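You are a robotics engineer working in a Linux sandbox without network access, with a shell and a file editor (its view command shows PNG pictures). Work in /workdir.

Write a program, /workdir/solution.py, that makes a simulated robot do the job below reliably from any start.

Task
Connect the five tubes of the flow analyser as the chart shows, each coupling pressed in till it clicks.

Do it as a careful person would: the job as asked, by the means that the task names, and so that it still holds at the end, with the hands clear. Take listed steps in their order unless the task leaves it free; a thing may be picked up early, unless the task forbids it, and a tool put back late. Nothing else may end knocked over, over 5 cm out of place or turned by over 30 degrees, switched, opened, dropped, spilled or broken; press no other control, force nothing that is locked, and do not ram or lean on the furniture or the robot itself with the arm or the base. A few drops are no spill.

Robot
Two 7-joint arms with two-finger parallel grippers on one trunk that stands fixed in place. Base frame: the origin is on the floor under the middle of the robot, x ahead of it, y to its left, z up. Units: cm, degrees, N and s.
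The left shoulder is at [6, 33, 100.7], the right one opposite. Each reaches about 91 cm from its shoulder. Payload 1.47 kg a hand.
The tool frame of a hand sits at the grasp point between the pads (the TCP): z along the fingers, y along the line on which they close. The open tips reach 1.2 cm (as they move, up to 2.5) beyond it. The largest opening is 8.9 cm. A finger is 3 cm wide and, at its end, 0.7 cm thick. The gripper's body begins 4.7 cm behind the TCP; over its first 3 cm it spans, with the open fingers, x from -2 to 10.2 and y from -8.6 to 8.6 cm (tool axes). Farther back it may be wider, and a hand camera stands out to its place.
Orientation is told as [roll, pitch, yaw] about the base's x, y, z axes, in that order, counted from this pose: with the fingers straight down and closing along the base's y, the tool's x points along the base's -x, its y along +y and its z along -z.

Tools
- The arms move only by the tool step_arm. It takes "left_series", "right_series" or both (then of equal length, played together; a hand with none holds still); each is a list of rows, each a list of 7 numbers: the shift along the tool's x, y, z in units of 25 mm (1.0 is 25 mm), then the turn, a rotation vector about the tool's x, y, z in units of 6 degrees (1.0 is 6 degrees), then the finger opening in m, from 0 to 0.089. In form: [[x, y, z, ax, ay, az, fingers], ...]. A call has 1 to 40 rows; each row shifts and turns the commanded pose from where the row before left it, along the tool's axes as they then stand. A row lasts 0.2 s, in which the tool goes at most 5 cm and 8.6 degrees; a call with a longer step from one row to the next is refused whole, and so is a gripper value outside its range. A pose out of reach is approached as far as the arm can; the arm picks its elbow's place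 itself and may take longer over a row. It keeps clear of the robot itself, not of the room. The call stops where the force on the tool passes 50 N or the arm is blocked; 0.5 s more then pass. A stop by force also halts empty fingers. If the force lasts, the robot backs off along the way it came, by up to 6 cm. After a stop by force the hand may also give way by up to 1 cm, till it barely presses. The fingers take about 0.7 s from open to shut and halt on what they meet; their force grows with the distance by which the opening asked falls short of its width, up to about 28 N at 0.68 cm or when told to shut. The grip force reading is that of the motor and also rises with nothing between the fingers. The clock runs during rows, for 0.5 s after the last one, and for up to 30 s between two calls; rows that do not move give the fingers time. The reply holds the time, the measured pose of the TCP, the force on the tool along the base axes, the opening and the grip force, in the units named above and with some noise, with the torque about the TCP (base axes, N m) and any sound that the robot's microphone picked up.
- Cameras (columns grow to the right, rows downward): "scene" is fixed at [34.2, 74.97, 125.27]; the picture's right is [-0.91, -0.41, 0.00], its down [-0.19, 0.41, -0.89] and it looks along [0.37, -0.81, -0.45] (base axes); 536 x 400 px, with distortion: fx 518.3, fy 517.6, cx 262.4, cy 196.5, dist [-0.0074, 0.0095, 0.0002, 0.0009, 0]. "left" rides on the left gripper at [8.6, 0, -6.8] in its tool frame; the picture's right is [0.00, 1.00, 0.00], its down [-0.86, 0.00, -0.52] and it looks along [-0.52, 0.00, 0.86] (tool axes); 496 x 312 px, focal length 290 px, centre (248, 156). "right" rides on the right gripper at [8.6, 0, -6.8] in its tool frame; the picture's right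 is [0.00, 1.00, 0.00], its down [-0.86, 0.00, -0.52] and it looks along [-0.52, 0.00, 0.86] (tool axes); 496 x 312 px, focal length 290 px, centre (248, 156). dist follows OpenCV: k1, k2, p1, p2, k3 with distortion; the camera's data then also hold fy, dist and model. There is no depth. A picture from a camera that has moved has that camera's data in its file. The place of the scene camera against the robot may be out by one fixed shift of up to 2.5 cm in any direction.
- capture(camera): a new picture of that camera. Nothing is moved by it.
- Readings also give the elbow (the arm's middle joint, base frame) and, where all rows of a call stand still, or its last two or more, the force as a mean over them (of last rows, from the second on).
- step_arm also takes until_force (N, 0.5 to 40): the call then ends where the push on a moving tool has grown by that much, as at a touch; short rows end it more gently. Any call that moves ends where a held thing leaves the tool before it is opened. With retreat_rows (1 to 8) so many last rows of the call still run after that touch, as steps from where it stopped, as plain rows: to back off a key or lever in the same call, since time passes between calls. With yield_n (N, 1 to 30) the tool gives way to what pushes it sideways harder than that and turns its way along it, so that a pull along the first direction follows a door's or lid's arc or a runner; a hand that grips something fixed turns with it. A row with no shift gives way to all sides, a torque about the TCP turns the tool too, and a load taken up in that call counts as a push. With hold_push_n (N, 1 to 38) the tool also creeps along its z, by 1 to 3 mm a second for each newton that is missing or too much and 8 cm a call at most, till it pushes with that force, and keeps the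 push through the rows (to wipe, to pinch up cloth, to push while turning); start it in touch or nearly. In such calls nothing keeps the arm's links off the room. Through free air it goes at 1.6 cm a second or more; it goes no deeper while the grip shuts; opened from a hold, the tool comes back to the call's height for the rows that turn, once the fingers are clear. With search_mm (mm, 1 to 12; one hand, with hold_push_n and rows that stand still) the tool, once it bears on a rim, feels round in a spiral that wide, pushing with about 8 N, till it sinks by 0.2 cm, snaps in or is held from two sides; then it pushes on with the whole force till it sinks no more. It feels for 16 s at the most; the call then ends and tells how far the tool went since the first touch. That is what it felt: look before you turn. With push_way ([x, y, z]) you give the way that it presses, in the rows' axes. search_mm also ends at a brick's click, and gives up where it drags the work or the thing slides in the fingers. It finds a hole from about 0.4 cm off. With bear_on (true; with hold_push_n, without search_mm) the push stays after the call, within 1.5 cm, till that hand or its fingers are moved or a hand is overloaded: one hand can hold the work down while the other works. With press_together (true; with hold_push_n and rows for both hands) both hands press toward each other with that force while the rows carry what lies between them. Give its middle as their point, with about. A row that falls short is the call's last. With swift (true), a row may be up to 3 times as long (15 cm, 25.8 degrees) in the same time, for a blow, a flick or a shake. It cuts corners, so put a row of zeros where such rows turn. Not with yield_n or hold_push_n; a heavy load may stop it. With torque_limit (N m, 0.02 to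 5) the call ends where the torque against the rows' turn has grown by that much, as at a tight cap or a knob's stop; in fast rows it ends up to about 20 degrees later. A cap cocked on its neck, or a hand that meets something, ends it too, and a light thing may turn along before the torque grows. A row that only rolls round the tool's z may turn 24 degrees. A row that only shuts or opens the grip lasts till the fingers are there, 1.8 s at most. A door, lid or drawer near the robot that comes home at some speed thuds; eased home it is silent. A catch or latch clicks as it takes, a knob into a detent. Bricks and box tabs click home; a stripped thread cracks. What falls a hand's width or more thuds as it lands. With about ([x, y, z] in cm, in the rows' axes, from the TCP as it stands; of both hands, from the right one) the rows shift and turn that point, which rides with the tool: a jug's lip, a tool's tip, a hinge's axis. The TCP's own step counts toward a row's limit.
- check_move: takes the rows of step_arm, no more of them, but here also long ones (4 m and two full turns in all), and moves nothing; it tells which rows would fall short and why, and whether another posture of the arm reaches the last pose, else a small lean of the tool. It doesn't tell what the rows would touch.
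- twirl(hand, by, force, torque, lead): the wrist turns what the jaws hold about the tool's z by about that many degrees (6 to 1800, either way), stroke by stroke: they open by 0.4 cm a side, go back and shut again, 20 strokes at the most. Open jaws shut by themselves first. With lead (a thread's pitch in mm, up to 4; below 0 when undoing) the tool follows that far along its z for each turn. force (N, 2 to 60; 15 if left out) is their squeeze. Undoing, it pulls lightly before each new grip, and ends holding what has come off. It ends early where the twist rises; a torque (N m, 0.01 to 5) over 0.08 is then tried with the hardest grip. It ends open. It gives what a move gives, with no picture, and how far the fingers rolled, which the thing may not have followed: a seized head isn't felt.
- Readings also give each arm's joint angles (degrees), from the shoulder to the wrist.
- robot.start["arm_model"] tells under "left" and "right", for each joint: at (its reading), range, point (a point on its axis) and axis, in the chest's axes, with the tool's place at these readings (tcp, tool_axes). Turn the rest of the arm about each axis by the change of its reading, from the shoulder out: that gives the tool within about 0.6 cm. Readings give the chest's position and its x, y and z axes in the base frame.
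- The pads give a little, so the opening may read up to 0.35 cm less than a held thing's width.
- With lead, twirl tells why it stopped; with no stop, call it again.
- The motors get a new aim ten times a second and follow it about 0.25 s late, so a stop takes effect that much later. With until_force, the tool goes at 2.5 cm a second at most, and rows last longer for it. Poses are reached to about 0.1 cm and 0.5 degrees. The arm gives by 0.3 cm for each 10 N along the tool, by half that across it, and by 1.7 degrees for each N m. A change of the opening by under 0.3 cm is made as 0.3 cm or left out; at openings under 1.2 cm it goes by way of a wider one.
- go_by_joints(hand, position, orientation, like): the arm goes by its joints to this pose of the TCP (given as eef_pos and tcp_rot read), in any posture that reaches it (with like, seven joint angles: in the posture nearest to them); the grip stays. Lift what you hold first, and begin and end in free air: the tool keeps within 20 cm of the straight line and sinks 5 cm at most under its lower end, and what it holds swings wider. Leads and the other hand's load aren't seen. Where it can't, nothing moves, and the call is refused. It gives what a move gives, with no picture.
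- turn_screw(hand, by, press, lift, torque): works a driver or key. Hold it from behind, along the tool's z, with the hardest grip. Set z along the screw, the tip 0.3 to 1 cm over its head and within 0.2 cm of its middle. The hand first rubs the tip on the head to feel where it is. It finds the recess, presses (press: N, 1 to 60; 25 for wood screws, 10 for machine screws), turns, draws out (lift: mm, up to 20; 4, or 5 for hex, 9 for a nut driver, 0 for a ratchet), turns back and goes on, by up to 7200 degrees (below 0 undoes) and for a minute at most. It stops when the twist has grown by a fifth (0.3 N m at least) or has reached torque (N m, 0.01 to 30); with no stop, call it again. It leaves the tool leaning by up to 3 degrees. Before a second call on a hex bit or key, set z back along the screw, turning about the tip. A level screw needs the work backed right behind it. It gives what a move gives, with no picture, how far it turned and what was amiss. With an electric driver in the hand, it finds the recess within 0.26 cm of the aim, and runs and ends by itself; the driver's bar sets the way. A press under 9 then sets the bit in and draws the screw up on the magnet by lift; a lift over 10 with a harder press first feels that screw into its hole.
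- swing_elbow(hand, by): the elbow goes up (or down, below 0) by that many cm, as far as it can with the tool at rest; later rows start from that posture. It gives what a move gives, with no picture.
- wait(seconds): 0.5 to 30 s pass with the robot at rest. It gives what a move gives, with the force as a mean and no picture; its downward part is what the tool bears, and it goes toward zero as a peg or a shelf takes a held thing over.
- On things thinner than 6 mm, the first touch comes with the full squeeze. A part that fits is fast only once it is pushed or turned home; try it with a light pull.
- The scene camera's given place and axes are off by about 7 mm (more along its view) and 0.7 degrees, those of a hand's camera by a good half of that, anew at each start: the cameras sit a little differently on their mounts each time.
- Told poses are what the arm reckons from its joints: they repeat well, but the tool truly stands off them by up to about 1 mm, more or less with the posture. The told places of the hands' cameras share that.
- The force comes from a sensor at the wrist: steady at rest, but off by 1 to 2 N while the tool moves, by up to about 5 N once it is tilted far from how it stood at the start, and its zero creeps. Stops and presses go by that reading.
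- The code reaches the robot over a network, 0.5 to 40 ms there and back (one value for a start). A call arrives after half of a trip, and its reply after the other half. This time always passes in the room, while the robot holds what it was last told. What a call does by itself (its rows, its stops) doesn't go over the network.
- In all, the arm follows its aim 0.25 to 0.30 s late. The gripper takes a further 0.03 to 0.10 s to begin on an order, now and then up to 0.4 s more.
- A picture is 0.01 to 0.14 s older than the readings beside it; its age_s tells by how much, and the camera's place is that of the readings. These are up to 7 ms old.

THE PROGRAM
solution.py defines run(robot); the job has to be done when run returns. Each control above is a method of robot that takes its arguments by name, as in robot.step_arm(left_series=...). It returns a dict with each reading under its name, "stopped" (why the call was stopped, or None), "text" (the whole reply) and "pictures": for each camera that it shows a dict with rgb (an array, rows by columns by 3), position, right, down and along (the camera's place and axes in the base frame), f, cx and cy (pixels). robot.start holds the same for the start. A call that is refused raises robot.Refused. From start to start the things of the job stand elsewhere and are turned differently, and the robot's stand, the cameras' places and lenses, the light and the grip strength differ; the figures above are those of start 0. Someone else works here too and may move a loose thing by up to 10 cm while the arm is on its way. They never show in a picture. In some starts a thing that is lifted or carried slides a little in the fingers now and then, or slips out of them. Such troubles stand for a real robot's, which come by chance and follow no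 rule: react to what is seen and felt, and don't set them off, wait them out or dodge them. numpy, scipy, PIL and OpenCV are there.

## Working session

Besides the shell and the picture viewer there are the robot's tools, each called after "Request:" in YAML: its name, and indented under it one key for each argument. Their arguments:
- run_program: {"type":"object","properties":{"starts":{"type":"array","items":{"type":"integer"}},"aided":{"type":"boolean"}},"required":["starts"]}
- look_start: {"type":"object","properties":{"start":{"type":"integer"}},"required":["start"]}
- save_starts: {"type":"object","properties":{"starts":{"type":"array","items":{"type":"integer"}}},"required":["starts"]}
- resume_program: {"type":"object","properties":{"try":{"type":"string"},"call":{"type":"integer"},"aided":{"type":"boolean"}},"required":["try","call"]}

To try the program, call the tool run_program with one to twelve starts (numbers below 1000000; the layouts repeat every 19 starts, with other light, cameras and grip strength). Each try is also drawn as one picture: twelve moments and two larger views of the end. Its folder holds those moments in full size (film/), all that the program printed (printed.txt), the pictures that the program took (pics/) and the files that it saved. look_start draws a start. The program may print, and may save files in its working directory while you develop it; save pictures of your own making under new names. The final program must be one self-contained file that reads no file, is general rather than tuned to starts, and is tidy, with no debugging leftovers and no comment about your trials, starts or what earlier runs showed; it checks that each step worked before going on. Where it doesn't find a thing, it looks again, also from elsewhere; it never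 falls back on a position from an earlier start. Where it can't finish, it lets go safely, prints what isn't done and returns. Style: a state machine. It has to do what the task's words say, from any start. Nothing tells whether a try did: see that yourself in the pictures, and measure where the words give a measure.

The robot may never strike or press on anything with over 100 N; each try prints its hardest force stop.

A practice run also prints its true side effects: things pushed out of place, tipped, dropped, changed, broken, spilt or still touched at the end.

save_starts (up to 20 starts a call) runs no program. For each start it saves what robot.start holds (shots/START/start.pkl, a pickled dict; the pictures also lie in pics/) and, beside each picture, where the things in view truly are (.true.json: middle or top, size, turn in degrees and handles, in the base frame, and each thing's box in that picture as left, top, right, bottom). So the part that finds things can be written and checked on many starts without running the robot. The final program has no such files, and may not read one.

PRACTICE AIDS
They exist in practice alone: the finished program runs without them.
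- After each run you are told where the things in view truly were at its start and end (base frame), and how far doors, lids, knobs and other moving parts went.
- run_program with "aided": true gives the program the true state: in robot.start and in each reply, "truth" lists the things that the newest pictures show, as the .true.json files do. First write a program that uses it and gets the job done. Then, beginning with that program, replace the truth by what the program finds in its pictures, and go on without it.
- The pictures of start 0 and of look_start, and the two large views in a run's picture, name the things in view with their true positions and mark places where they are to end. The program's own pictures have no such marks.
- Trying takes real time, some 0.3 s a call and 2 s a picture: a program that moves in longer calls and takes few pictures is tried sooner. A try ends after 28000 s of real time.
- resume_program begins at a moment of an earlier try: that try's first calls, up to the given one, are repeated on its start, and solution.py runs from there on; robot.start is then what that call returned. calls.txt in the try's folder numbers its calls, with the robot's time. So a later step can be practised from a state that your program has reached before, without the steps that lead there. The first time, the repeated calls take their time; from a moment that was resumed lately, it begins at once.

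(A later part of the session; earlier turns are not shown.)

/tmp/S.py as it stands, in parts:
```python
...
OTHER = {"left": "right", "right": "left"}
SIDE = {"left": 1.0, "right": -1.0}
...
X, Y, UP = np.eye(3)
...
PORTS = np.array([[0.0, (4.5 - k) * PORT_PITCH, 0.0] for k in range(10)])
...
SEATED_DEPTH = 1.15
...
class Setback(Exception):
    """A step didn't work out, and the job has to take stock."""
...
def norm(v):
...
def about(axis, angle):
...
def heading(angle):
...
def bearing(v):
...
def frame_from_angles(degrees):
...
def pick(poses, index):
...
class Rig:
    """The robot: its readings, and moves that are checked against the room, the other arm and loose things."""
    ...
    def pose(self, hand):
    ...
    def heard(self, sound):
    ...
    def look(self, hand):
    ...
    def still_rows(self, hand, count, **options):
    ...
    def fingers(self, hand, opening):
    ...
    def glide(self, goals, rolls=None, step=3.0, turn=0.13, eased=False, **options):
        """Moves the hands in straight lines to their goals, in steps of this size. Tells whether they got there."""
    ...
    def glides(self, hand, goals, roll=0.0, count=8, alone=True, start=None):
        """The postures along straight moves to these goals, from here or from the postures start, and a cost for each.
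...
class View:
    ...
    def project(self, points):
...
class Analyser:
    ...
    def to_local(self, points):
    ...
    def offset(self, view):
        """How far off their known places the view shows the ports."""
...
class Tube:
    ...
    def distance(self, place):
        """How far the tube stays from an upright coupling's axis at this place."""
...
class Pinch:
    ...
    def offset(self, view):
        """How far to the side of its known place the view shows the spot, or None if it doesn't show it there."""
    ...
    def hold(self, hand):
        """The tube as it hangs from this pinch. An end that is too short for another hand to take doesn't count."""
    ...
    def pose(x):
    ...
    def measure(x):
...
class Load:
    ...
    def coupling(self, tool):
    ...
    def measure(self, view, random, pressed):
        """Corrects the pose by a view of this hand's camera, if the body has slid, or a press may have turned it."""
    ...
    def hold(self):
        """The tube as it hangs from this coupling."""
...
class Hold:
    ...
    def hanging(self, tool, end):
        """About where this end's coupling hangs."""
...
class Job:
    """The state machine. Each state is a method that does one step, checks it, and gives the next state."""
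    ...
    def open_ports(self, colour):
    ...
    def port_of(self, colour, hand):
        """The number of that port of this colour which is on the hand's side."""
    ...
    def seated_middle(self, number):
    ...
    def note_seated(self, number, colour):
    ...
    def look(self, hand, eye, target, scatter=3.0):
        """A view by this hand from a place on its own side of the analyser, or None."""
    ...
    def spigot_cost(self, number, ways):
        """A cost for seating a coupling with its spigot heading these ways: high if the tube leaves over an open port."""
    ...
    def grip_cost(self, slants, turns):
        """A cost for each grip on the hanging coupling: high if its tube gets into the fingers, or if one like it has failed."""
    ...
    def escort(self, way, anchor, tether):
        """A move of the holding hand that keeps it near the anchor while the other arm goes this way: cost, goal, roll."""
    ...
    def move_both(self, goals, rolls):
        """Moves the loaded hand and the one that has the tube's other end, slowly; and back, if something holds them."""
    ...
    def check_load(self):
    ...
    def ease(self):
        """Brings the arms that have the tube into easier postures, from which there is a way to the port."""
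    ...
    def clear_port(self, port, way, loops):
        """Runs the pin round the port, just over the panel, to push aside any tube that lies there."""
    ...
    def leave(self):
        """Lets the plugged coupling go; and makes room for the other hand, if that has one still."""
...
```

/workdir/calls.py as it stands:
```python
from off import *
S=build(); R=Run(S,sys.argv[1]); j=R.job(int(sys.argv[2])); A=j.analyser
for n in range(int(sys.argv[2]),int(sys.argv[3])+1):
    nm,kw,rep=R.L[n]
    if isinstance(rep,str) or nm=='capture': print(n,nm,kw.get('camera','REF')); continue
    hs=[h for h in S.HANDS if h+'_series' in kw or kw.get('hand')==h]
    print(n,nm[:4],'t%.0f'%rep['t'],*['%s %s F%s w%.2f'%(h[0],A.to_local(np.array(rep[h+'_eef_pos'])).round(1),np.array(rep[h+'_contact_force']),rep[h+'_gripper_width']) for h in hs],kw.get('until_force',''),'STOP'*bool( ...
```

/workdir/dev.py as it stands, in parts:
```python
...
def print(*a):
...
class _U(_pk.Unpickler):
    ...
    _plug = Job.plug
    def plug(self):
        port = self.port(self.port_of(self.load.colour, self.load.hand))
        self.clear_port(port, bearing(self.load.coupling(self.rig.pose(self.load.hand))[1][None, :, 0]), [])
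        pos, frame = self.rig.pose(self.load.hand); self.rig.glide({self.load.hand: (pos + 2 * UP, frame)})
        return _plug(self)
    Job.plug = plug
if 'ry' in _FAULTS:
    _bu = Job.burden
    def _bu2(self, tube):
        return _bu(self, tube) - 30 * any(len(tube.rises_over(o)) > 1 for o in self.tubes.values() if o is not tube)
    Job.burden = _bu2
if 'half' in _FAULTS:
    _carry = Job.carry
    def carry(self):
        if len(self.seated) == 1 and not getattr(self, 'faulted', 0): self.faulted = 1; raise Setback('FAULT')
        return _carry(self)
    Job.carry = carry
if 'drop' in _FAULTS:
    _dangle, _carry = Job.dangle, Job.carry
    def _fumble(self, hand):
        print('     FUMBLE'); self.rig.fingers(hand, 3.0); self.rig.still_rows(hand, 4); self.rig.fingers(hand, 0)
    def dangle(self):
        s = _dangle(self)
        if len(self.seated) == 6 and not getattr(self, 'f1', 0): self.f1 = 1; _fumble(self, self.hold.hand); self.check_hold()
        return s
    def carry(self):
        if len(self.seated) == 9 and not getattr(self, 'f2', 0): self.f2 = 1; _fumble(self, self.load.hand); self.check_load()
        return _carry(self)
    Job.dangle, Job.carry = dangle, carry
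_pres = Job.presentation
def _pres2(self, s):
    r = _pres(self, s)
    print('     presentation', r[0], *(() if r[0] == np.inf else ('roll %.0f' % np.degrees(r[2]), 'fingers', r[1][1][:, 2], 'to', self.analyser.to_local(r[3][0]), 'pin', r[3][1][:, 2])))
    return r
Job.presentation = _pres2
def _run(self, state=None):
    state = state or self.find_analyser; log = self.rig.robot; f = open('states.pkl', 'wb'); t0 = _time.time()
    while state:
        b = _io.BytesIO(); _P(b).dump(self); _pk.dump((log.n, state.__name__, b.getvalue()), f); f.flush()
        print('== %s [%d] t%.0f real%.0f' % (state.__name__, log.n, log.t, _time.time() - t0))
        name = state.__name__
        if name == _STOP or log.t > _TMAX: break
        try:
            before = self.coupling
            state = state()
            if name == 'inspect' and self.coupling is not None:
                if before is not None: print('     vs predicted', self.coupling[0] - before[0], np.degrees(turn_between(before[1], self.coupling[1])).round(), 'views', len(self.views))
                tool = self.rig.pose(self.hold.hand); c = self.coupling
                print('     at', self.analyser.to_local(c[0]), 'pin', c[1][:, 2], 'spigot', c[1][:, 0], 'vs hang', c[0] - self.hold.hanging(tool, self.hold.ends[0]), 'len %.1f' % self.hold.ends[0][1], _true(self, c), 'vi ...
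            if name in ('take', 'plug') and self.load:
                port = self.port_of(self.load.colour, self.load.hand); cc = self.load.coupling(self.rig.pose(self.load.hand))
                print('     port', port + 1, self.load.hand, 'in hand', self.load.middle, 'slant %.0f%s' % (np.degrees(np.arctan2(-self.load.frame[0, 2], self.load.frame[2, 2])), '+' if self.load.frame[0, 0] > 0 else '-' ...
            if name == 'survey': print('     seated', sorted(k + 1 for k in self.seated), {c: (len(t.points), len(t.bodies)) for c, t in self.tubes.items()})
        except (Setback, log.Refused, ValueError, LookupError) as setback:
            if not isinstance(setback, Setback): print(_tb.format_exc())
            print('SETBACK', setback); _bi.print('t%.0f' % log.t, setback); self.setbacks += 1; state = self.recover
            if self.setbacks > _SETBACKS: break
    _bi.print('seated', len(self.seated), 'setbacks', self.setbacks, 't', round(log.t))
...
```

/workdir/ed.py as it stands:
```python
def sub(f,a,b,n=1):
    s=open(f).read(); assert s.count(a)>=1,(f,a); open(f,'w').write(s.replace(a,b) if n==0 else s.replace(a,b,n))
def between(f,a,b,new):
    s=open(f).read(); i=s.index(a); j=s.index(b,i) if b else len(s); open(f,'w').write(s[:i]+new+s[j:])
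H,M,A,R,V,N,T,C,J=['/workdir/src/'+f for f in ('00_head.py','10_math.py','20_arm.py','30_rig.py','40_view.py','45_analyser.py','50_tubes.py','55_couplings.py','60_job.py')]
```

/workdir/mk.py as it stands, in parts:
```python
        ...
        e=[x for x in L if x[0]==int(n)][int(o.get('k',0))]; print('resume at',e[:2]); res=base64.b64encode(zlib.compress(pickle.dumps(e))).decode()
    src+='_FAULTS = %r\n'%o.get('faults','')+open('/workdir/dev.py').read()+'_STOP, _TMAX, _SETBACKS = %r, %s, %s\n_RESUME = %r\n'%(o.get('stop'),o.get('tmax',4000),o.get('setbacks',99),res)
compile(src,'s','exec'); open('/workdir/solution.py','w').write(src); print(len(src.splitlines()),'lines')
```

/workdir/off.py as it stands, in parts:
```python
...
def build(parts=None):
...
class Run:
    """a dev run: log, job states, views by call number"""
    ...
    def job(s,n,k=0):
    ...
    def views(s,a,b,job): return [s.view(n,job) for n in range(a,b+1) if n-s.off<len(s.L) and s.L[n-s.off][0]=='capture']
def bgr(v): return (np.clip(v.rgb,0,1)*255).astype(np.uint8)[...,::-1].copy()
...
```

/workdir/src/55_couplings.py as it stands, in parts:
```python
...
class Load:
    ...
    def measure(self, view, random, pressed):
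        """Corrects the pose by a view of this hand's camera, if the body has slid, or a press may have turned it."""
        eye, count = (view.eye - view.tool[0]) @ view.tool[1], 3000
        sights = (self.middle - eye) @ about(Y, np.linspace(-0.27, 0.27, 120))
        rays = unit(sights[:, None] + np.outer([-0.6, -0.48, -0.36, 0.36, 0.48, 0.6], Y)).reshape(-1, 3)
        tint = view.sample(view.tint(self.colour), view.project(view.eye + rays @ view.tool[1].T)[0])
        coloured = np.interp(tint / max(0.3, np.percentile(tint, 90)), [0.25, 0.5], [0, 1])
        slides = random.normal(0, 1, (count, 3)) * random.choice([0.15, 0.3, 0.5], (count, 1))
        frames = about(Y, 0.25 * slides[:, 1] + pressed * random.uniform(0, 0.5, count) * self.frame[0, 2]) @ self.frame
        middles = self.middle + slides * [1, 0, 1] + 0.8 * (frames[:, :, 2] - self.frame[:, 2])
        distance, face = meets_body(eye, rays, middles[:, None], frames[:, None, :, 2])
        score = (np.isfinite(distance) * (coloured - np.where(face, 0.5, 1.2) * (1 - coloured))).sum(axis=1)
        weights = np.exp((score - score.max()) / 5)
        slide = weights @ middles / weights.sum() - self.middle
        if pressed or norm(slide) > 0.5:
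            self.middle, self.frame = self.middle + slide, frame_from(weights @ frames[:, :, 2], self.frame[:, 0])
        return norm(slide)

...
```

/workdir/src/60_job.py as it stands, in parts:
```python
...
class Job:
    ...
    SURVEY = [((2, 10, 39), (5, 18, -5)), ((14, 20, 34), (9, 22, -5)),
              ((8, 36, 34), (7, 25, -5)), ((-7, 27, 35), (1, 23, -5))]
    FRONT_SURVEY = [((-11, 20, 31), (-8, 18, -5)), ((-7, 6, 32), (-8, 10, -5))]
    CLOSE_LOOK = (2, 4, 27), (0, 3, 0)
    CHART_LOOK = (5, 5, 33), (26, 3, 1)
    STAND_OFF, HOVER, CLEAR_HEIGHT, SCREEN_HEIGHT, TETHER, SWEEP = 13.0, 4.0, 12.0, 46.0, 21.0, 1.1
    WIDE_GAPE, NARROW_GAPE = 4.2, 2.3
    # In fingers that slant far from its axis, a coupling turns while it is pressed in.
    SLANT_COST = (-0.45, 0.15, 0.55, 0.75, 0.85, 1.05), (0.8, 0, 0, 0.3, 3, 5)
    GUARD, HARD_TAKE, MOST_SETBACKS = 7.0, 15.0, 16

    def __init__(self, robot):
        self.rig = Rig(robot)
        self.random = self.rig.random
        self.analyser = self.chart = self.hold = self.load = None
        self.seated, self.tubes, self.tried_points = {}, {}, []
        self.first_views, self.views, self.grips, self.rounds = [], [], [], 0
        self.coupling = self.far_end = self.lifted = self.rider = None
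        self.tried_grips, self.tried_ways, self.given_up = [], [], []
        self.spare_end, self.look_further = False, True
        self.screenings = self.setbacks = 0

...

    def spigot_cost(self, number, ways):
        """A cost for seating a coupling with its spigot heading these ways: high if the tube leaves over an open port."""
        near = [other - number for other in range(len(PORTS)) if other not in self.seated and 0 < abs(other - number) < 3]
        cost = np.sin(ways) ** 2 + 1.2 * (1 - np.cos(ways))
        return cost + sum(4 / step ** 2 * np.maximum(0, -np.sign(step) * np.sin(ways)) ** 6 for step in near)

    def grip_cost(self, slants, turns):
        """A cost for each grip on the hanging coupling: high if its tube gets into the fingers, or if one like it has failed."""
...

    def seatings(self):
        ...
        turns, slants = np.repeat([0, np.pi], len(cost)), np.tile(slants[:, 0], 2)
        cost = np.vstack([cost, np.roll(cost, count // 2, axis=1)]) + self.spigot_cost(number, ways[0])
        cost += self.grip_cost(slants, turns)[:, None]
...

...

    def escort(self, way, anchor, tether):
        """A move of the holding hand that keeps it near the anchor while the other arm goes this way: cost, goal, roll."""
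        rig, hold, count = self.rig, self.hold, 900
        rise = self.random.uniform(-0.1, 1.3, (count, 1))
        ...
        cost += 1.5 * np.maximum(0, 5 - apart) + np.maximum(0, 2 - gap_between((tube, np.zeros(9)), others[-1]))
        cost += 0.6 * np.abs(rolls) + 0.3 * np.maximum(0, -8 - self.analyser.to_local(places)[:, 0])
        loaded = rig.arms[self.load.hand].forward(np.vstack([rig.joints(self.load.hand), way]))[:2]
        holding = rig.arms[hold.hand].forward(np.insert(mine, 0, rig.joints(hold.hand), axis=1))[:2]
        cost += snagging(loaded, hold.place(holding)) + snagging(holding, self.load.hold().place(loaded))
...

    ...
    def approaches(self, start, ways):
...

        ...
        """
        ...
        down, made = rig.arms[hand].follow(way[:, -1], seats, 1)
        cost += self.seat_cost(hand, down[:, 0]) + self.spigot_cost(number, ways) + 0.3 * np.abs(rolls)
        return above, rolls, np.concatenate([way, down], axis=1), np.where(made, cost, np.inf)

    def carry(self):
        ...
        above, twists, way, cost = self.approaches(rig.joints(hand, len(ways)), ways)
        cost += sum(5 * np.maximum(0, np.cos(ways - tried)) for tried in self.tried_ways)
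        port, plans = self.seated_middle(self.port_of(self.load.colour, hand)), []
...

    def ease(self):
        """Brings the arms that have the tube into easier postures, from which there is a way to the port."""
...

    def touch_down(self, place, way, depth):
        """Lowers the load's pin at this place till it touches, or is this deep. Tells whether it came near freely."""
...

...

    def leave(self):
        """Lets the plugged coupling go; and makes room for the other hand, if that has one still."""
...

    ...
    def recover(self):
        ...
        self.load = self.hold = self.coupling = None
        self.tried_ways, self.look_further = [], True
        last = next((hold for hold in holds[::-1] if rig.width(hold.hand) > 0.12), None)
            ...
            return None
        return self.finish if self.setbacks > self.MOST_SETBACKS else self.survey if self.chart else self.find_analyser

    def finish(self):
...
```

```bash
cd /workdir; python3 calls.py 028_start121 932 949 | tail -6 | cut -c1-120; cat > /tmp/e.py <<'EOF'
from ed import *
sub(C,'''        frames = about(Y, 0.25 * slides[:, 1] + pressed * random.uniform(0, 0.5, count) * self.frame[0, 2]) @ self.frame
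''','''        lean = self.frame[0, 2]
        turns = pressed * lean * np.maximum(0, random.uniform(np.interp(abs(lean), [0.68, 0.78], [-1, -0.1]), 0.55, count))
        frames = about(Y, 0.25 * slides[:, 1] + turns) @ self.frame
''')
sub(C,'(score - score.max()) / 5','(score - score.max()) / 9')
sub(C,'''        slide = weights @ middles / weights.sum() - self.middle
''','''        slide = weights @ middles / weights.sum() - self.middle
''')
sub(J,'(0.8, 0, 0, 0.3, 3, 5)','(0.8, 0, 0, 0.3, 4, 8)')
sub(J,'''    GUARD, HARD_TAKE, MOST_SETBACKS = 7.0, 15.0, 16
''','''    # The first presses are too light to click a coupling in on top of a tube.
    PUSHES = 22, 22, 22, 28, 36
    GUARD, HARD_TAKE = 7.0, 15.0
    MOST_SETBACKS, MOST_SECONDS = 16, 3000
''')
between(J,'    def spigot_cost(','    def grip_cost(','''    def spigot_cost(self, hand, number, ways):
        """A cost for seating a coupling with its spigot heading these ways.

        It is high if the tube leaves over an open port, or has to turn back past the coupling to get to its other end.
        """
        near = [other - number for other in range(len(PORTS)) if other not in self.seated and 0 < abs(other - number) < 3]
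        cost = 0.6 * np.sin(ways) ** 2 + 1 - np.cos(ways) + 2 * np.maximum(0, SIDE[hand] * np.sin(ways)) ** 2
        return cost + sum(4 / step ** 2 * np.maximum(0, -np.sign(step) * np.sin(ways)) ** 6 for step in near)

''')
sub(J,'self.spigot_cost(number, ways[0])','self.spigot_cost(hand, number, ways[0])')
sub(J,'self.spigot_cost(number, ways)','self.spigot_cost(hand, number, ways)')
sub(J,'''    def escort(self, way, anchor, tether):
        """A move of the holding hand that keeps it near the anchor while the other arm goes this way: cost, goal, roll."""
''','''    def escort(self, way, anchor, tether, lead=UP):
        """A move of the holding hand that keeps it near the anchor while the other arm goes this way: cost, goal, roll.

        lead is the way in which the tube should be led off from the anchor.
        """
''')
sub(J,'''        cost += 0.6 * np.abs(rolls) + 0.3 * np.maximum(0, -8 - self.analyser.to_local(places)[:, 0])
''','''        cost += 0.6 * np.abs(rolls) + 0.3 * np.maximum(0, -8 - self.analyser.to_local(places)[:, 0])
        cost += np.interp(ways @ lead, [-0.7, -0.3, 0.1], [7, 3, 0])
''')
between(J,'''        cost += sum(5 * np.maximum(0, np.cos(ways - tried))''','    def ease(self):','''        cost += sum(7 * np.maximum(0, np.cos(ways - tried)) ** 3 for tried in self.tried_ways)
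        port, plans = self.seated_middle(self.port_of(self.load.colour, hand)), []
        while len(plans) < 8 and cost.min() + 2 < min((plan[0] for plan in plans), default=np.inf):
            i = cost.argmin()
            goals, rolls, total = {hand: pick(above, i)}, {hand: twists[i]}, cost[i]
            if self.hold:
                extra, goals[self.hold.hand], rolls[self.hold.hand] = self.escort(way[i], port, self.TETHER, heading(ways[i]))
                total += extra
            plans.append((total, ways[i], goals, rolls))
            cost[np.cos(ways - ways[i]) > 0.93] = np.inf
        total, chosen, goals, rolls = min(plans, key=lambda plan: plan[0], default=(np.inf,) * 4)
        if total == np.inf:
            return self.ease
        if self.move_both(goals, rolls) if self.hold else rig.glide(goals, rolls, step=1.6, turn=0.1, eased=True):
            self.check_load()
            side_by_side = np.ptp(self.chart[self.load.colour]) == 1
            return self.lay_loop if not self.hold and (side_by_side or self.presses) else self.plug
        self.tried_ways.append(chosen)
        if len(self.tried_ways) - self.presses > 3:
            raise Setback(f"the {hand} hand is held back on every way to its port")
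        return self.carry if self.hold else self.ease

''')
sub(J,'''    def touch_down(self''','''    def lay_loop(self):
        """Draws the tube out from its plugged end and comes back, so that its slack lies beside the ports, not on them."""
        rig, load, hand, count = self.rig, self.load, self.load.hand, 200
        start, plugged = rig.pose(hand), self.seated_middle(self.port_of(load.colour, OTHER[hand]))
        middle, frame = load.coupling(start)
        shifts = self.random.normal(0, 1, (count, 3)) * self.random.uniform(0, 7, (count, 1))
        reaches = shifts + (np.copysign(17, frame[0, 0]), -2 * SIDE[hand], 13)
        goals = start[0] + plugged + reaches - middle, np.tile(start[1], (count, 1, 1))
        cost = np.where(norm(reaches) < self.TETHER + 2, rig.glides(hand, goals)[1] + 0.6 * norm(shifts), np.inf)
        if cost.min() < np.inf:
            rig.glide({hand: pick(goals, cost.argmin())}, until_force=5)
            rig.glide({hand: start}, step=1.2, eased=True)
            self.check_load()
        return self.plug

    def touch_down(self''')
between(J,'    def plug(self):','    def leave(self):','''    def plug(self):
        """Sets the pin on the port, feels it in, and presses till it clicks."""
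        rig, load, hand = self.rig, self.load, self.load.hand
        number, view = self.port_of(load.colour, hand), rig.look(hand)
        load.measure(view, self.random, pressed=False)
        port, way = self.port(number) + self.analyser.offset(view), bearing(load.coupling(view.tool)[1][None, :, 0])
        loops = [tube for colour, tube in self.tubes.items() if not self.open_ports(colour)]
        if self.presses or any(loop.distance(port) < 1.15 for loop in loops):
            self.clear_port(port, way, loops)
        if self.touch_down(port, way, SEATED_DEPTH):
            clicked = rig.heard("snap")
            rig.still_rows(hand, 6, hold_push_n=self.PUSHES[self.presses], search_mm=6 + self.presses,
                           push_way=(-UP @ rig.pose(hand)[1]).tolist(), about=load.middle.tolist())
            if clicked or rig.heard("snap"):
                print(f"The {load.colour} coupling has clicked into port {number + 1}.")
                self.note_seated(number, load.colour)
                return self.leave
        print(f"The {load.colour} coupling hasn't clicked into port {number + 1}.")
        self.presses += 1
        self.tried_ways.append(way[0])
        return self.back_off

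    def back_off(self):
        """Lifts a coupling that hasn't clicked, to come at the port anew with its tube lying another way."""
        rig, load, hand = self.rig, self.load, self.load.hand
        self.check_load()
        pos, frame = rig.pose(hand)
        rig.glide({hand: (pos + (self.HOVER + 1) * UP, frame)}, step=0.5, until_force=20)
        load.measure(rig.look(hand), self.random, pressed=True)
        if abs(load.frame[0, 2]) > 0.92:
            raise Setback(f"the {load.colour} coupling has turned too far in the {hand} hand")
        if self.presses == len(self.PUSHES):
            raise Setback(f"the {load.colour} coupling doesn't go in")
        self.rounds = 0
        return self.carry

''')
sub(J,'''        self.load = None
        rig.fingers(hand, self.NARROW_GAPE)
''','''        self.load, self.tried_ways, self.presses = None, [], 0
        rig.fingers(hand, self.NARROW_GAPE)
''')
sub(J,'self.screenings = self.setbacks = 0','self.screenings = self.presses = self.setbacks = 0')
sub(J,'self.tried_ways, self.look_further = [], True','self.tried_ways, self.presses, self.look_further = [], 0, True')
sub(J,'''        return self.finish if self.setbacks > self.MOST_SETBACKS else self.survey if self.chart else self.find_analyser
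''','''        if self.setbacks > self.MOST_SETBACKS or rig.state["t"] > self.MOST_SECONDS:
            return self.finish
        return self.survey if self.chart else self.find_analyser
''')
D='/workdir/dev.py'
sub(D,"_pres = Job.presentation",'''if 'ramp' in _FAULTS:
    _sr = Rig.still_rows
    def _sr2(self, hand, count, **o):
        if 'hold_push_n' not in o: return _sr(self, hand, count, **o)
        for F in (10, 13, 16, 19, 22, 28):
            _sr(self, hand, count, **{**o, 'hold_push_n': F}); print('     RAMP', F, self.heard('snap'), self.pose(hand)[0][2])
            if self.heard('snap'): break
    Rig.still_rows = _sr2
_ll = Job.lay_loop
def lay_loop(self):
    r = _ll(self); return r
Job.lay_loop = lay_loop
_pres = Job.presentation''')
sub(D,"if name == _STOP or log.t > _TMAX: break","if name == _STOP or log.t > _TMAX or 'one' in _FAULTS and name == 'pinch' and self.seated: break")
EOF
python3 - < /tmp/e.py; grep -n "return norm(slide)" src/*; python3 mk.py final; python3 lint.py | grep -v "unused local"; (OMP_NUM_THREADS=1 python3 fake.py 9 2>&1 | tail -8 | cut -c1-220) & (OMP_NUM_THREADS=1 python3 fake.py 10 2>&1 | tail -8| cut -c1-220); wait
```

```text
944 capture right
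945 step t2078 r [ 0.  -9.5  3.4] F[ 0.8 -0.5  0. ] w2.69 4  
946 step t2079 r [ 0.1 -9.5  3.5] F[ 4.  -0.6 -0.5] w1.57   
947 step t2081 r [-0.  -9.6  5.9] F[ 0.3 -1.5 -0.1] w1.52 30  pop
948 step t2083 r [ 0.1 -8.9  8.7] F[ 0.9 -3.5 -1.9] w1.52 7.0 STOP 
949 step t2100 r [  0.4 -36.1  34. ] F[ 0.4 -0.3  0. ] w1.47 7.0  
src/55_couplings.py:241:        return norm(slide)
2328 lines
unused: []
unknown attrs: ['shape']
long lines: 0
9 
   green right 30: cvr[-1, -15, 46] L30/102° P2(inf,5) d0/3° L30/102° P1() take[-2, 0, 15] s32- L31/93° P1() take[0, 9, 14] s14- way23e way120 
   orange right 25: cvr[-1, -21, 46] L5/62° P2(inf,4) d0/3° L5/70° P1() take[0, 16, 37] s32+ L31/89° P1() take[0, 25, 10] s26- way-23e way-75 
   blue left 25: cvl[-1, 21, 46] L5/147° P2(10,5) d1/12° L5/120° P1() take[5, 10, 42] s43+ L31/85° P3(8,6) d0/14° L31/83° P1() take[1, -6, 15] s9- way150e way-8 
   yellow left 23: cvl[-1, 21, 46] L7/125° P3(8,4) d1/11° L7/75° P1() take[6, -2, 35] s9+ L31/92° P3(inf,4) d0/11° L31/92° P1() take[1, -9, 19] s14- EASE way-142e way0 
   red left 20: cvl[-1, 21, 46] L10/83° P2(inf,7) d3/34° L10/74° P1() take[3, 5, 26] s3- L31/104° P1() take[-3, -8, 21] s14- way-23e way-180 
   t 1002 {'survey': 110, 'pinch': 60, 'lift': 84, 'screen': 103, 'dangle': 38, 'inspect': 138, 'trace': 0, 'present': 44, 'take': 100, 'hand_over': 52, 'carry': 102, 'plug': 57, 'leave': 89, 'lay_loop': 20, 'ease': 2, '
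   real 80
10 
   orange right 23: L7/124° P2(9,5) d1/8° L7/102° P1() take[3, 5, 38] s32+ L31/74° P1() take[1, 16, 14] s20- way7e way-15 
   yellow left 25: cvl[-1, 21, 46] L5/137° P2(10,5) d0/5° L5/89° P1() take[2, -5, 41] s-26- L31/86° P3(inf,6) d1/7° L31/87° P1() take[0, -24, 12] s14- way-30e way0 
   red left 24: cvl[-1, 21, 46] L6/71° P2(inf,6) d1/8° L6/68° P1() take[3, -13, 35] s-20- L31/101° P1() take[1, -4, 12] s37- way113e way45 
   green right 23: cvr[-1, -21, 46] L7/65° P2(inf,3) d0/4° L7/72° P1() take[-4, 3, 32] s9+ L31/112° P2(inf,7) d1/11° L31/112° P1() take[3, 10, 18] s37- way-83e way-15 
   blue left 21: cvl[-1, 16, 46] L9/115° P2(inf,4) d5/47° L9/72° P1() take[-1, -1, 33] s37+ L31/74° P3(inf,5) d1/13° L31/73° P1() take[0, -7, 13] s14- way38e way105 
   t 1003 {'survey': 117, 'pinch': 63, 'lift': 77, 'dangle': 39, 'inspect': 168, 'trace': 0, 'present': 50, 'take': 95, 'hand_over': 41, 'carry': 97, 'plug': 57, 'leave': 91, 'lay_loop': 10, 'screen': 94, 'finish': 5}
   real 84
```

```bash
cd /workdir; python3 mk.py tmax=420 setbacks=0 faults=ramp,one
```

```text
2509 lines
```

Request:
run_program:
  starts: [119,123,124]
  aided: true

```text
start 119: the program ran to its end; ended at 424 s after 176 calls; force stops 0; side effects: none; picture: runs/029_start119/film.png
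truly, at the start (base frame, cm): red tube middle [76.7, 20.2, 74.4]; red coupling middle [88.3, 24.4, 73.7], turned -108.0 degrees; red coupling middle [64.8, 13.5, 74.0], turned -75.0 degrees; yellow tube middle [75.3, 19.2, 74.5]; yellow coupling middle [74.5, 25.0, 73.8], turned -21.0 degrees; yellow coupling middle [79.3, 22.9, 73.8], turned -41.0 degrees; blue tube middle [67.2, 28.5, 75.3]; blue coupling middle [65.5, 24.9, 73.8], turned -46.0 degrees; blue coupling middle [69.2, 24.8, 73.8], turned 20.0 degrees; green tube middle [69.6, -19.9, 78.0]; green coupling middle [56.9, -17.9, 73.9], turned 119.0 degrees; green coupling middle [82.2, -25.6, 73.8], turned -64.0 degrees; orange tube middle [72.6, -49.9, 73.6]; orange coupling middle [78.1, -44.8, 73.8], turned 118.0 degrees
truly, at the end (base frame, cm): red tube middle [76.7, 20.2, 74.4]; red coupling middle [88.3, 24.4, 73.7], turned -108.0 degrees; red coupling middle [64.8, 13.5, 74.0], turned -75.0 degrees; yellow tube middle [75.3, 19.2, 74.5]; yellow coupling middle [74.5, 25.0, 73.8], turned -21.0 degrees; yellow coupling middle [79.3, 22.9, 73.8], turned -41.0 degrees; blue tube middle [67.2, 28.5, 75.3]; blue coupling middle [65.5, 24.9, 73.8], turned -46.0 degrees; blue coupling middle [69.2, 24.8, 73.8], turned 20.0 degrees; green tube middle [64.8, -17.7, 79.4]; green coupling middle [62.5, -15.8, 79.0], turned 47.0 degrees; green coupling middle [62.0, -19.5, 79.0], turned -96.0 degrees; orange tube middle [72.6, -49.9, 73.6]; orange coupling middle [73.7, -43.1, 73.7], turned 176.0 degrees; orange coupling middle [78.1, -44.8, 73.8], turned 118.0 degrees
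seated 2 setbacks 0 t 424

start 123: the program ran to its end; ended at 490 s after 152 calls; force stops 0; side effects: fa plug9 is still touched; fa plug10 is still touched; picture: runs/029_start123/film.png
truly, at the start (base frame, cm): red tube middle [78.6, 28.9, 73.9]; red coupling middle [87.3, 31.4, 73.9], turned -128.0 degrees; red coupling middle [66.7, 18.9, 74.2], turned -142.0 degrees; yellow tube middle [80.8, 35.7, 74.0]; yellow coupling middle [75.2, 29.1, 74.0], turned 131.0 degrees; yellow coupling middle [79.9, 28.3, 73.8], turned -152.0 degrees; blue tube middle [57.7, 21.9, 73.6]; blue coupling middle [55.7, 7.0, 73.7], turned 68.0 degrees; blue coupling middle [65.2, 33.6, 73.8], turned 12.0 degrees; green tube middle [69.7, -25.4, 73.5]; green coupling middle [82.2, -17.8, 73.7], turned -111.0 degrees; green coupling middle [55.9, -21.3, 73.7], turned -42.0 degrees; orange tube middle [59.7, -34.9, 74.0]; orange coupling middle [52.0, -38.5, 73.8], turned -179.0 degrees; orange coupling middle [55.0, -35.4, 73.8], turned -63.0 degrees
truly, at the end (base frame, cm): red tube middle [78.6, 28.9, 73.9]; red coupling middle [87.3, 31.4, 73.9], turned -128.0 degrees; red coupling middle [66.7, 18.9, 74.2], turned -142.0 degrees; yellow tube middle [80.8, 35.7, 74.0]; yellow coupling middle [75.2, 29.1, 74.0], turned 131.0 degrees; yellow coupling middle [79.9, 28.3, 73.8], turned -152.0 degrees; blue tube middle [57.7, 21.9, 73.6]; blue coupling middle [55.7, 7.0, 73.7], turned 68.0 degrees; blue coupling middle [65.2, 33.6, 73.8], turned 12.0 degrees; green tube middle [69.7, -25.4, 73.5]; green coupling middle [82.2, -17.8, 73.7], turned -111.0 degrees; green coupling middle [55.9, -21.3, 73.7], turned -42.0 degrees; orange tube middle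 [65.5, -15.5, 85.2]; orange coupling middle [73.9, -16.1, 93.3], turned -131.0 degrees; orange coupling middle [59.8, -19.9, 79.4], turned 41.0 degrees; tubing chart middle [99.2, -4.2, 86.3], turned -83.0 degrees
seated 0 setbacks 0 t 490

start 124: the program ran to its end; ended at 188 s after 112 calls; force stops 0; side effects: fa plug10 is still touched; picture: runs/029_start124/film.png
truly, at the start (base frame, cm): red tube middle [63.9, 34.5, 76.0]; red coupling middle [55.5, 35.2, 73.8], turned -135.0 degrees; red coupling middle [62.3, 23.6, 73.8], turned -110.0 degrees; yellow tube middle [69.2, 21.7, 74.1]; yellow coupling middle [57.4, 19.9, 73.8], turned 135.0 degrees; blue tube middle [52.5, 19.5, 73.7]; blue coupling middle [52.3, 11.3, 73.7], turned 154.0 degrees; blue coupling middle [57.0, 12.9, 73.8], turned -94.0 degrees; green tube middle [65.6, -37.4, 75.3]; green coupling middle [65.3, -34.6, 73.8], turned -135.0 degrees; green coupling middle [68.8, -33.2, 73.8], turned 14.0 degrees; orange tube middle [68.9, -5.6, 77.8]; orange coupling middle [56.0, -6.1, 73.8], turned -143.0 degrees
truly, at the end (base frame, cm): red tube middle [63.9, 34.5, 76.0]; red coupling middle [55.5, 35.2, 73.8], turned -135.0 degrees; red coupling middle [62.3, 23.6, 73.8], turned -110.0 degrees; yellow tube middle [69.2, 21.7, 74.1]; yellow coupling middle [57.4, 19.9, 73.8], turned 135.0 degrees; yellow coupling middle [77.8, 18.1, 73.7], turned -3.0 degrees; blue tube middle [52.5, 19.5, 73.7]; blue coupling middle [52.3, 11.3, 73.7], turned 154.0 degrees; blue coupling middle [57.0, 12.9, 73.8], turned -94.0 degrees; green tube middle [65.6, -37.4, 75.3]; green coupling middle [65.3, -34.6, 73.8], turned -135.0 degrees; green coupling middle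 [68.8, -33.2, 73.8], turned 14.0 degrees; orange tube middle [57.3, -8.8, 103.9]; orange coupling middle [57.9, -5.9, 91.6], turned -160.0 degrees; orange coupling middle [62.6, -11.4, 116.6], turned -145.0 degrees
t188 no orange coupling is seen hanging from the left hand
seated 0 setbacks 1 t 188
```

```bash
cd /workdir; for s in 119 123 124; do echo "#### $s"; ./dbg.sh 029_start$s | tail -n +4 | sed -E 's/\[[0-9]+\] went: /w/g; s/ \| CLEAR \|/ C/g; s/ \| slid / s/g; s/\| RAMP/R/g; s/False/F/g; s/escort/e/g' | cut -c1-420; done; grep -h "^==" runs/029_start1*/debug.txt | tail -1
```

```text
#### 119
inspect [52] t86 | at [-2.4 0.2 30.3] p0.3 s0.3 L7.4 v4 | traced 59 | P4.9 r156
inspect [73] t128 | at [-0.8 -5.2 33.3] p-0.0 s0.2 L7.4 v4 | traced 73
take [80] t134 | port 7 left s -26- 
hand_over [91] t154
inspect [95] t167 | at [4.1 -4.7 13.4] p0.4 s0.8 L31.4 v4 | traced 53 | P9.0 r184
inspect [107] t194 | at [2.0 -5.9 11.2] p0.4 s0.9 L31.4 v4 | traced 39
take [119] t210 | port 8 right s 37- 
carry [128] t229 | approach 3.7 | e 7.7 | e 5.0 | e 5.3
plug [130] t248 s0.0 R 10 F 81.7 R 13 F 81.7 R 16 F 81.7 | w[-0.0, -0.1, -0.0] R 19 F 81.6 | [138] snap R 22 True 81.2 |The green coupling has clicked into port 8. | port 8 right s 37- way 173
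leave [138] t320
carry [143] t331 | approach 2.0
lay_loop [144] t334
plug [146] t342 s0.2 | w[-0.1, 0.1, -0.6] R 10 F 81.8 | w[-0.2, 0.1, -0.1] R 13 F 81.7 | w[-0.1, 0.1, -0.0] R 16 F 81.7 | w[-0.1, 0.0, 0.0] R 19 F 81.7 | w[-0.0, 0.0, -0.0] R 22 F 81.7 | [155] snap R 28 True 81.1 |The green coupling has clicked into port 7. | port 7 left s -26- way -52
leave [155] t396
survey [158] t405 | seated [7, 8]
pinch [176] t424
#### 123
screen [54] t87 | convey right [-1. -21. 46.] True [-1.0 -21.0 45.9] w 0.3 | traced 35
inspect [66] t118 | at [0.5 -7.5 30.9] p-0.5 s0.7 L6.7 v4 | traced 87 | P3.3 r198
inspect [79] t156 | at [1.2 -3.4 38.9] p-0.7 s0.5 L6.7 v4 | traced 94
take [87] t166 | port 9 left s 43+ 
hand_over [96] t183
inspect [100] t196 | at [-0.6 -0.4 16.4] p-0.9 s0.0 L31.4 v4 | traced 74 | P6.0 r-82
inspect [112] t221 | at [-0.0 -11.1 17.3] p-0.9 s0.0 L31.4 v3 | traced 43 | P7.5 r-47
take [118] t230 | port 10 right s 54+ 
carry [127] t247 | approach 1.3 | e 7.4 | e 16.9 | e 22.1 | e 27.5 | e inf
plug [128] t261 s0.1 R 10 F 81.7 R 13 F 81.7 R 16 F 81.6 R 19 F 81.6 R 22 F 81.5 R 28 F 81.5 |The orange coupling hasn't clicked into port 10. | port 10 right s 54+ way -14
back_off [137] t366 s0.0
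carry [139] t369 | approach 1.6 | e 9.1 | e 5.8 | e 5.1
plug [140] t376 s0.0 C w[-0.9, 0.5, -0.2] R 10 F 81.8 | w[-0.9, 0.7, -1.1] R 13 F 80.6 R 16 F 80.5 R 19 F 80.5 R 22 F 80.5 R 28 F 80.5 |The orange coupling hasn't clicked into port 10. | port 10 right s 54+ way -62
back_off [152] t490
#### 124
inspect [56] t91 | at [2.5 -5.9 24.2 ] p-0.1 s0.5 L7.6 v4 | traced 87 | P4.4 r-20
inspect [76] t122 | at [2.6 -4.7 29.8] p-0.3 s0.5 L7.6 v4 | traced 104
take [89] t138 | port 9 left s 26- 
hand_over [98] t156
inspect [102] t171 |SETBACK no orange coupling is seen hanging from the left hand
== inspect [102] t171 real612
```

```bash
cd /workdir; cat > /tmp/y.py <<'EOF'
from off import *
S=build(); R=Run(S,'029_start123'); j=R.job(128); load=j.load; port=j.port(9)
for n in (129,139,141):
    if R.L[n][0]!='capture': print(n,R.L[n][0]); continue
    v=R.view(n,j); c=load.coupling(v.tool); T=min([t for t in v.truth if t['name']=='orange coupling'],key=lambda t:np.linalg.norm(t['centre']-c[0]))
    print(n,'err',(c[0]+0.3*c[1][:,0]+0.62*c[1][:,2]-T['centre']).round(2),'tilt',T['tilt'],'offset',j.analyser.offset(v).round(2))
for n in range(129,138):
    r=R.L[n][2]
    if 'right_eef_pos' in r:
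        p=(np.array(r['right_eef_pos']),S.frame_from_angles(r['right_tcp_rot'])); c=load.coupling(p); print(n,(c[0]+2.75*c[1][:,2]-port).round(2),r['right_contact_force'],str(r['stopped'])[28:90], r['right_joint angles'][3])
ims=[cv2.resize(bgr(R.view(129,j)),(372,234))]
R=Run(S,'029_start124'); j=R.job(102); V=R.views(103,112,j); tool=j.rig.pose(j.hold.hand); g=j.hold.hanging(tool,j.hold.ends[0]); print('guess',g.round(1),[v.n for v in V])
T=np.array([57.9,-5.9,91.6])
for v in V:
    im=bgr(v); 
    for p,col in ((g,(255,0,0)),(T,(255,255,255))): cv2.circle(im,tuple(v.project(p[None])[0][0].astype(int).clip(-999,999).tolist()),22,col,1)
    ims.append(cv2.resize(im,(372,234)))
ims=(ims+[0*ims[0]]*6)[:6]; cv2.imwrite('v/a.png',np.vstack([np.hstack(ims[:3]),np.hstack(ims[3:])]))
EOF
python3 - < /tmp/y.py; sed -n '/== inspect \[102\]/,$p' runs/029_start124/debug.txt | cut -c1-150; sed -n 102,113p runs/029_start124/calls.txt | tr '\n' ';'
```

```text
129 err [ 0.01 -0.01  0.01] tilt 1 offset [ 0.   -0.03  0.  ]
139 err [-0.02 -0.12 -0.3 ] tilt 11 offset [ 0.01 -0.02  0.  ]
141 err [-0.04 -0.01 -0.31] tilt 13 offset [0. 0. 0.]
130 [-0.04 -0.01  0.87] [-0.1, 0.3, 0.1]  130.1
131 [-0.02 -0.04 -0.14] [0.2, 0.4, 0.6] ): the force on the tool changed by as much as was asked; the  130.2
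132 [-0.27 -0.1  -0.74] [3.8, -1.1, 10.1]  131.5
133 [-0.21 -0.1  -0.75] [7.3, 7.9, 7.4]  131.2
134 [ 0.08 -0.04 -0.86] [-2.4, 7.3, 7.4]  129.8
135 [-0.28 -0.05 -0.86] [7.5, 2.5, 8.5]  131.1
136 [-0.09 -0.08 -0.96] [3.2, 3.2, 6.8]  130.3
137 [-0.18 -0.05 -1.  ] [10.2, 4.3, 5.2]  130.5
guess [59.6 -8.  90.2] [107, 108, 112]
== inspect [102] t171 real612
   [105] posture off [-14.   0.  14.  -0.   1.  -1.  -0.]
SETBACK no orange coupling is seen hanging from the left hand
102 178.2 s go_by_joints;103 178.3 s capture;104 178.3 s capture;105 183.8 s go_by_joints;106 185.1 s go_by_joints;107 188.2 s go_by_joints;108 188.2 s capture;
```

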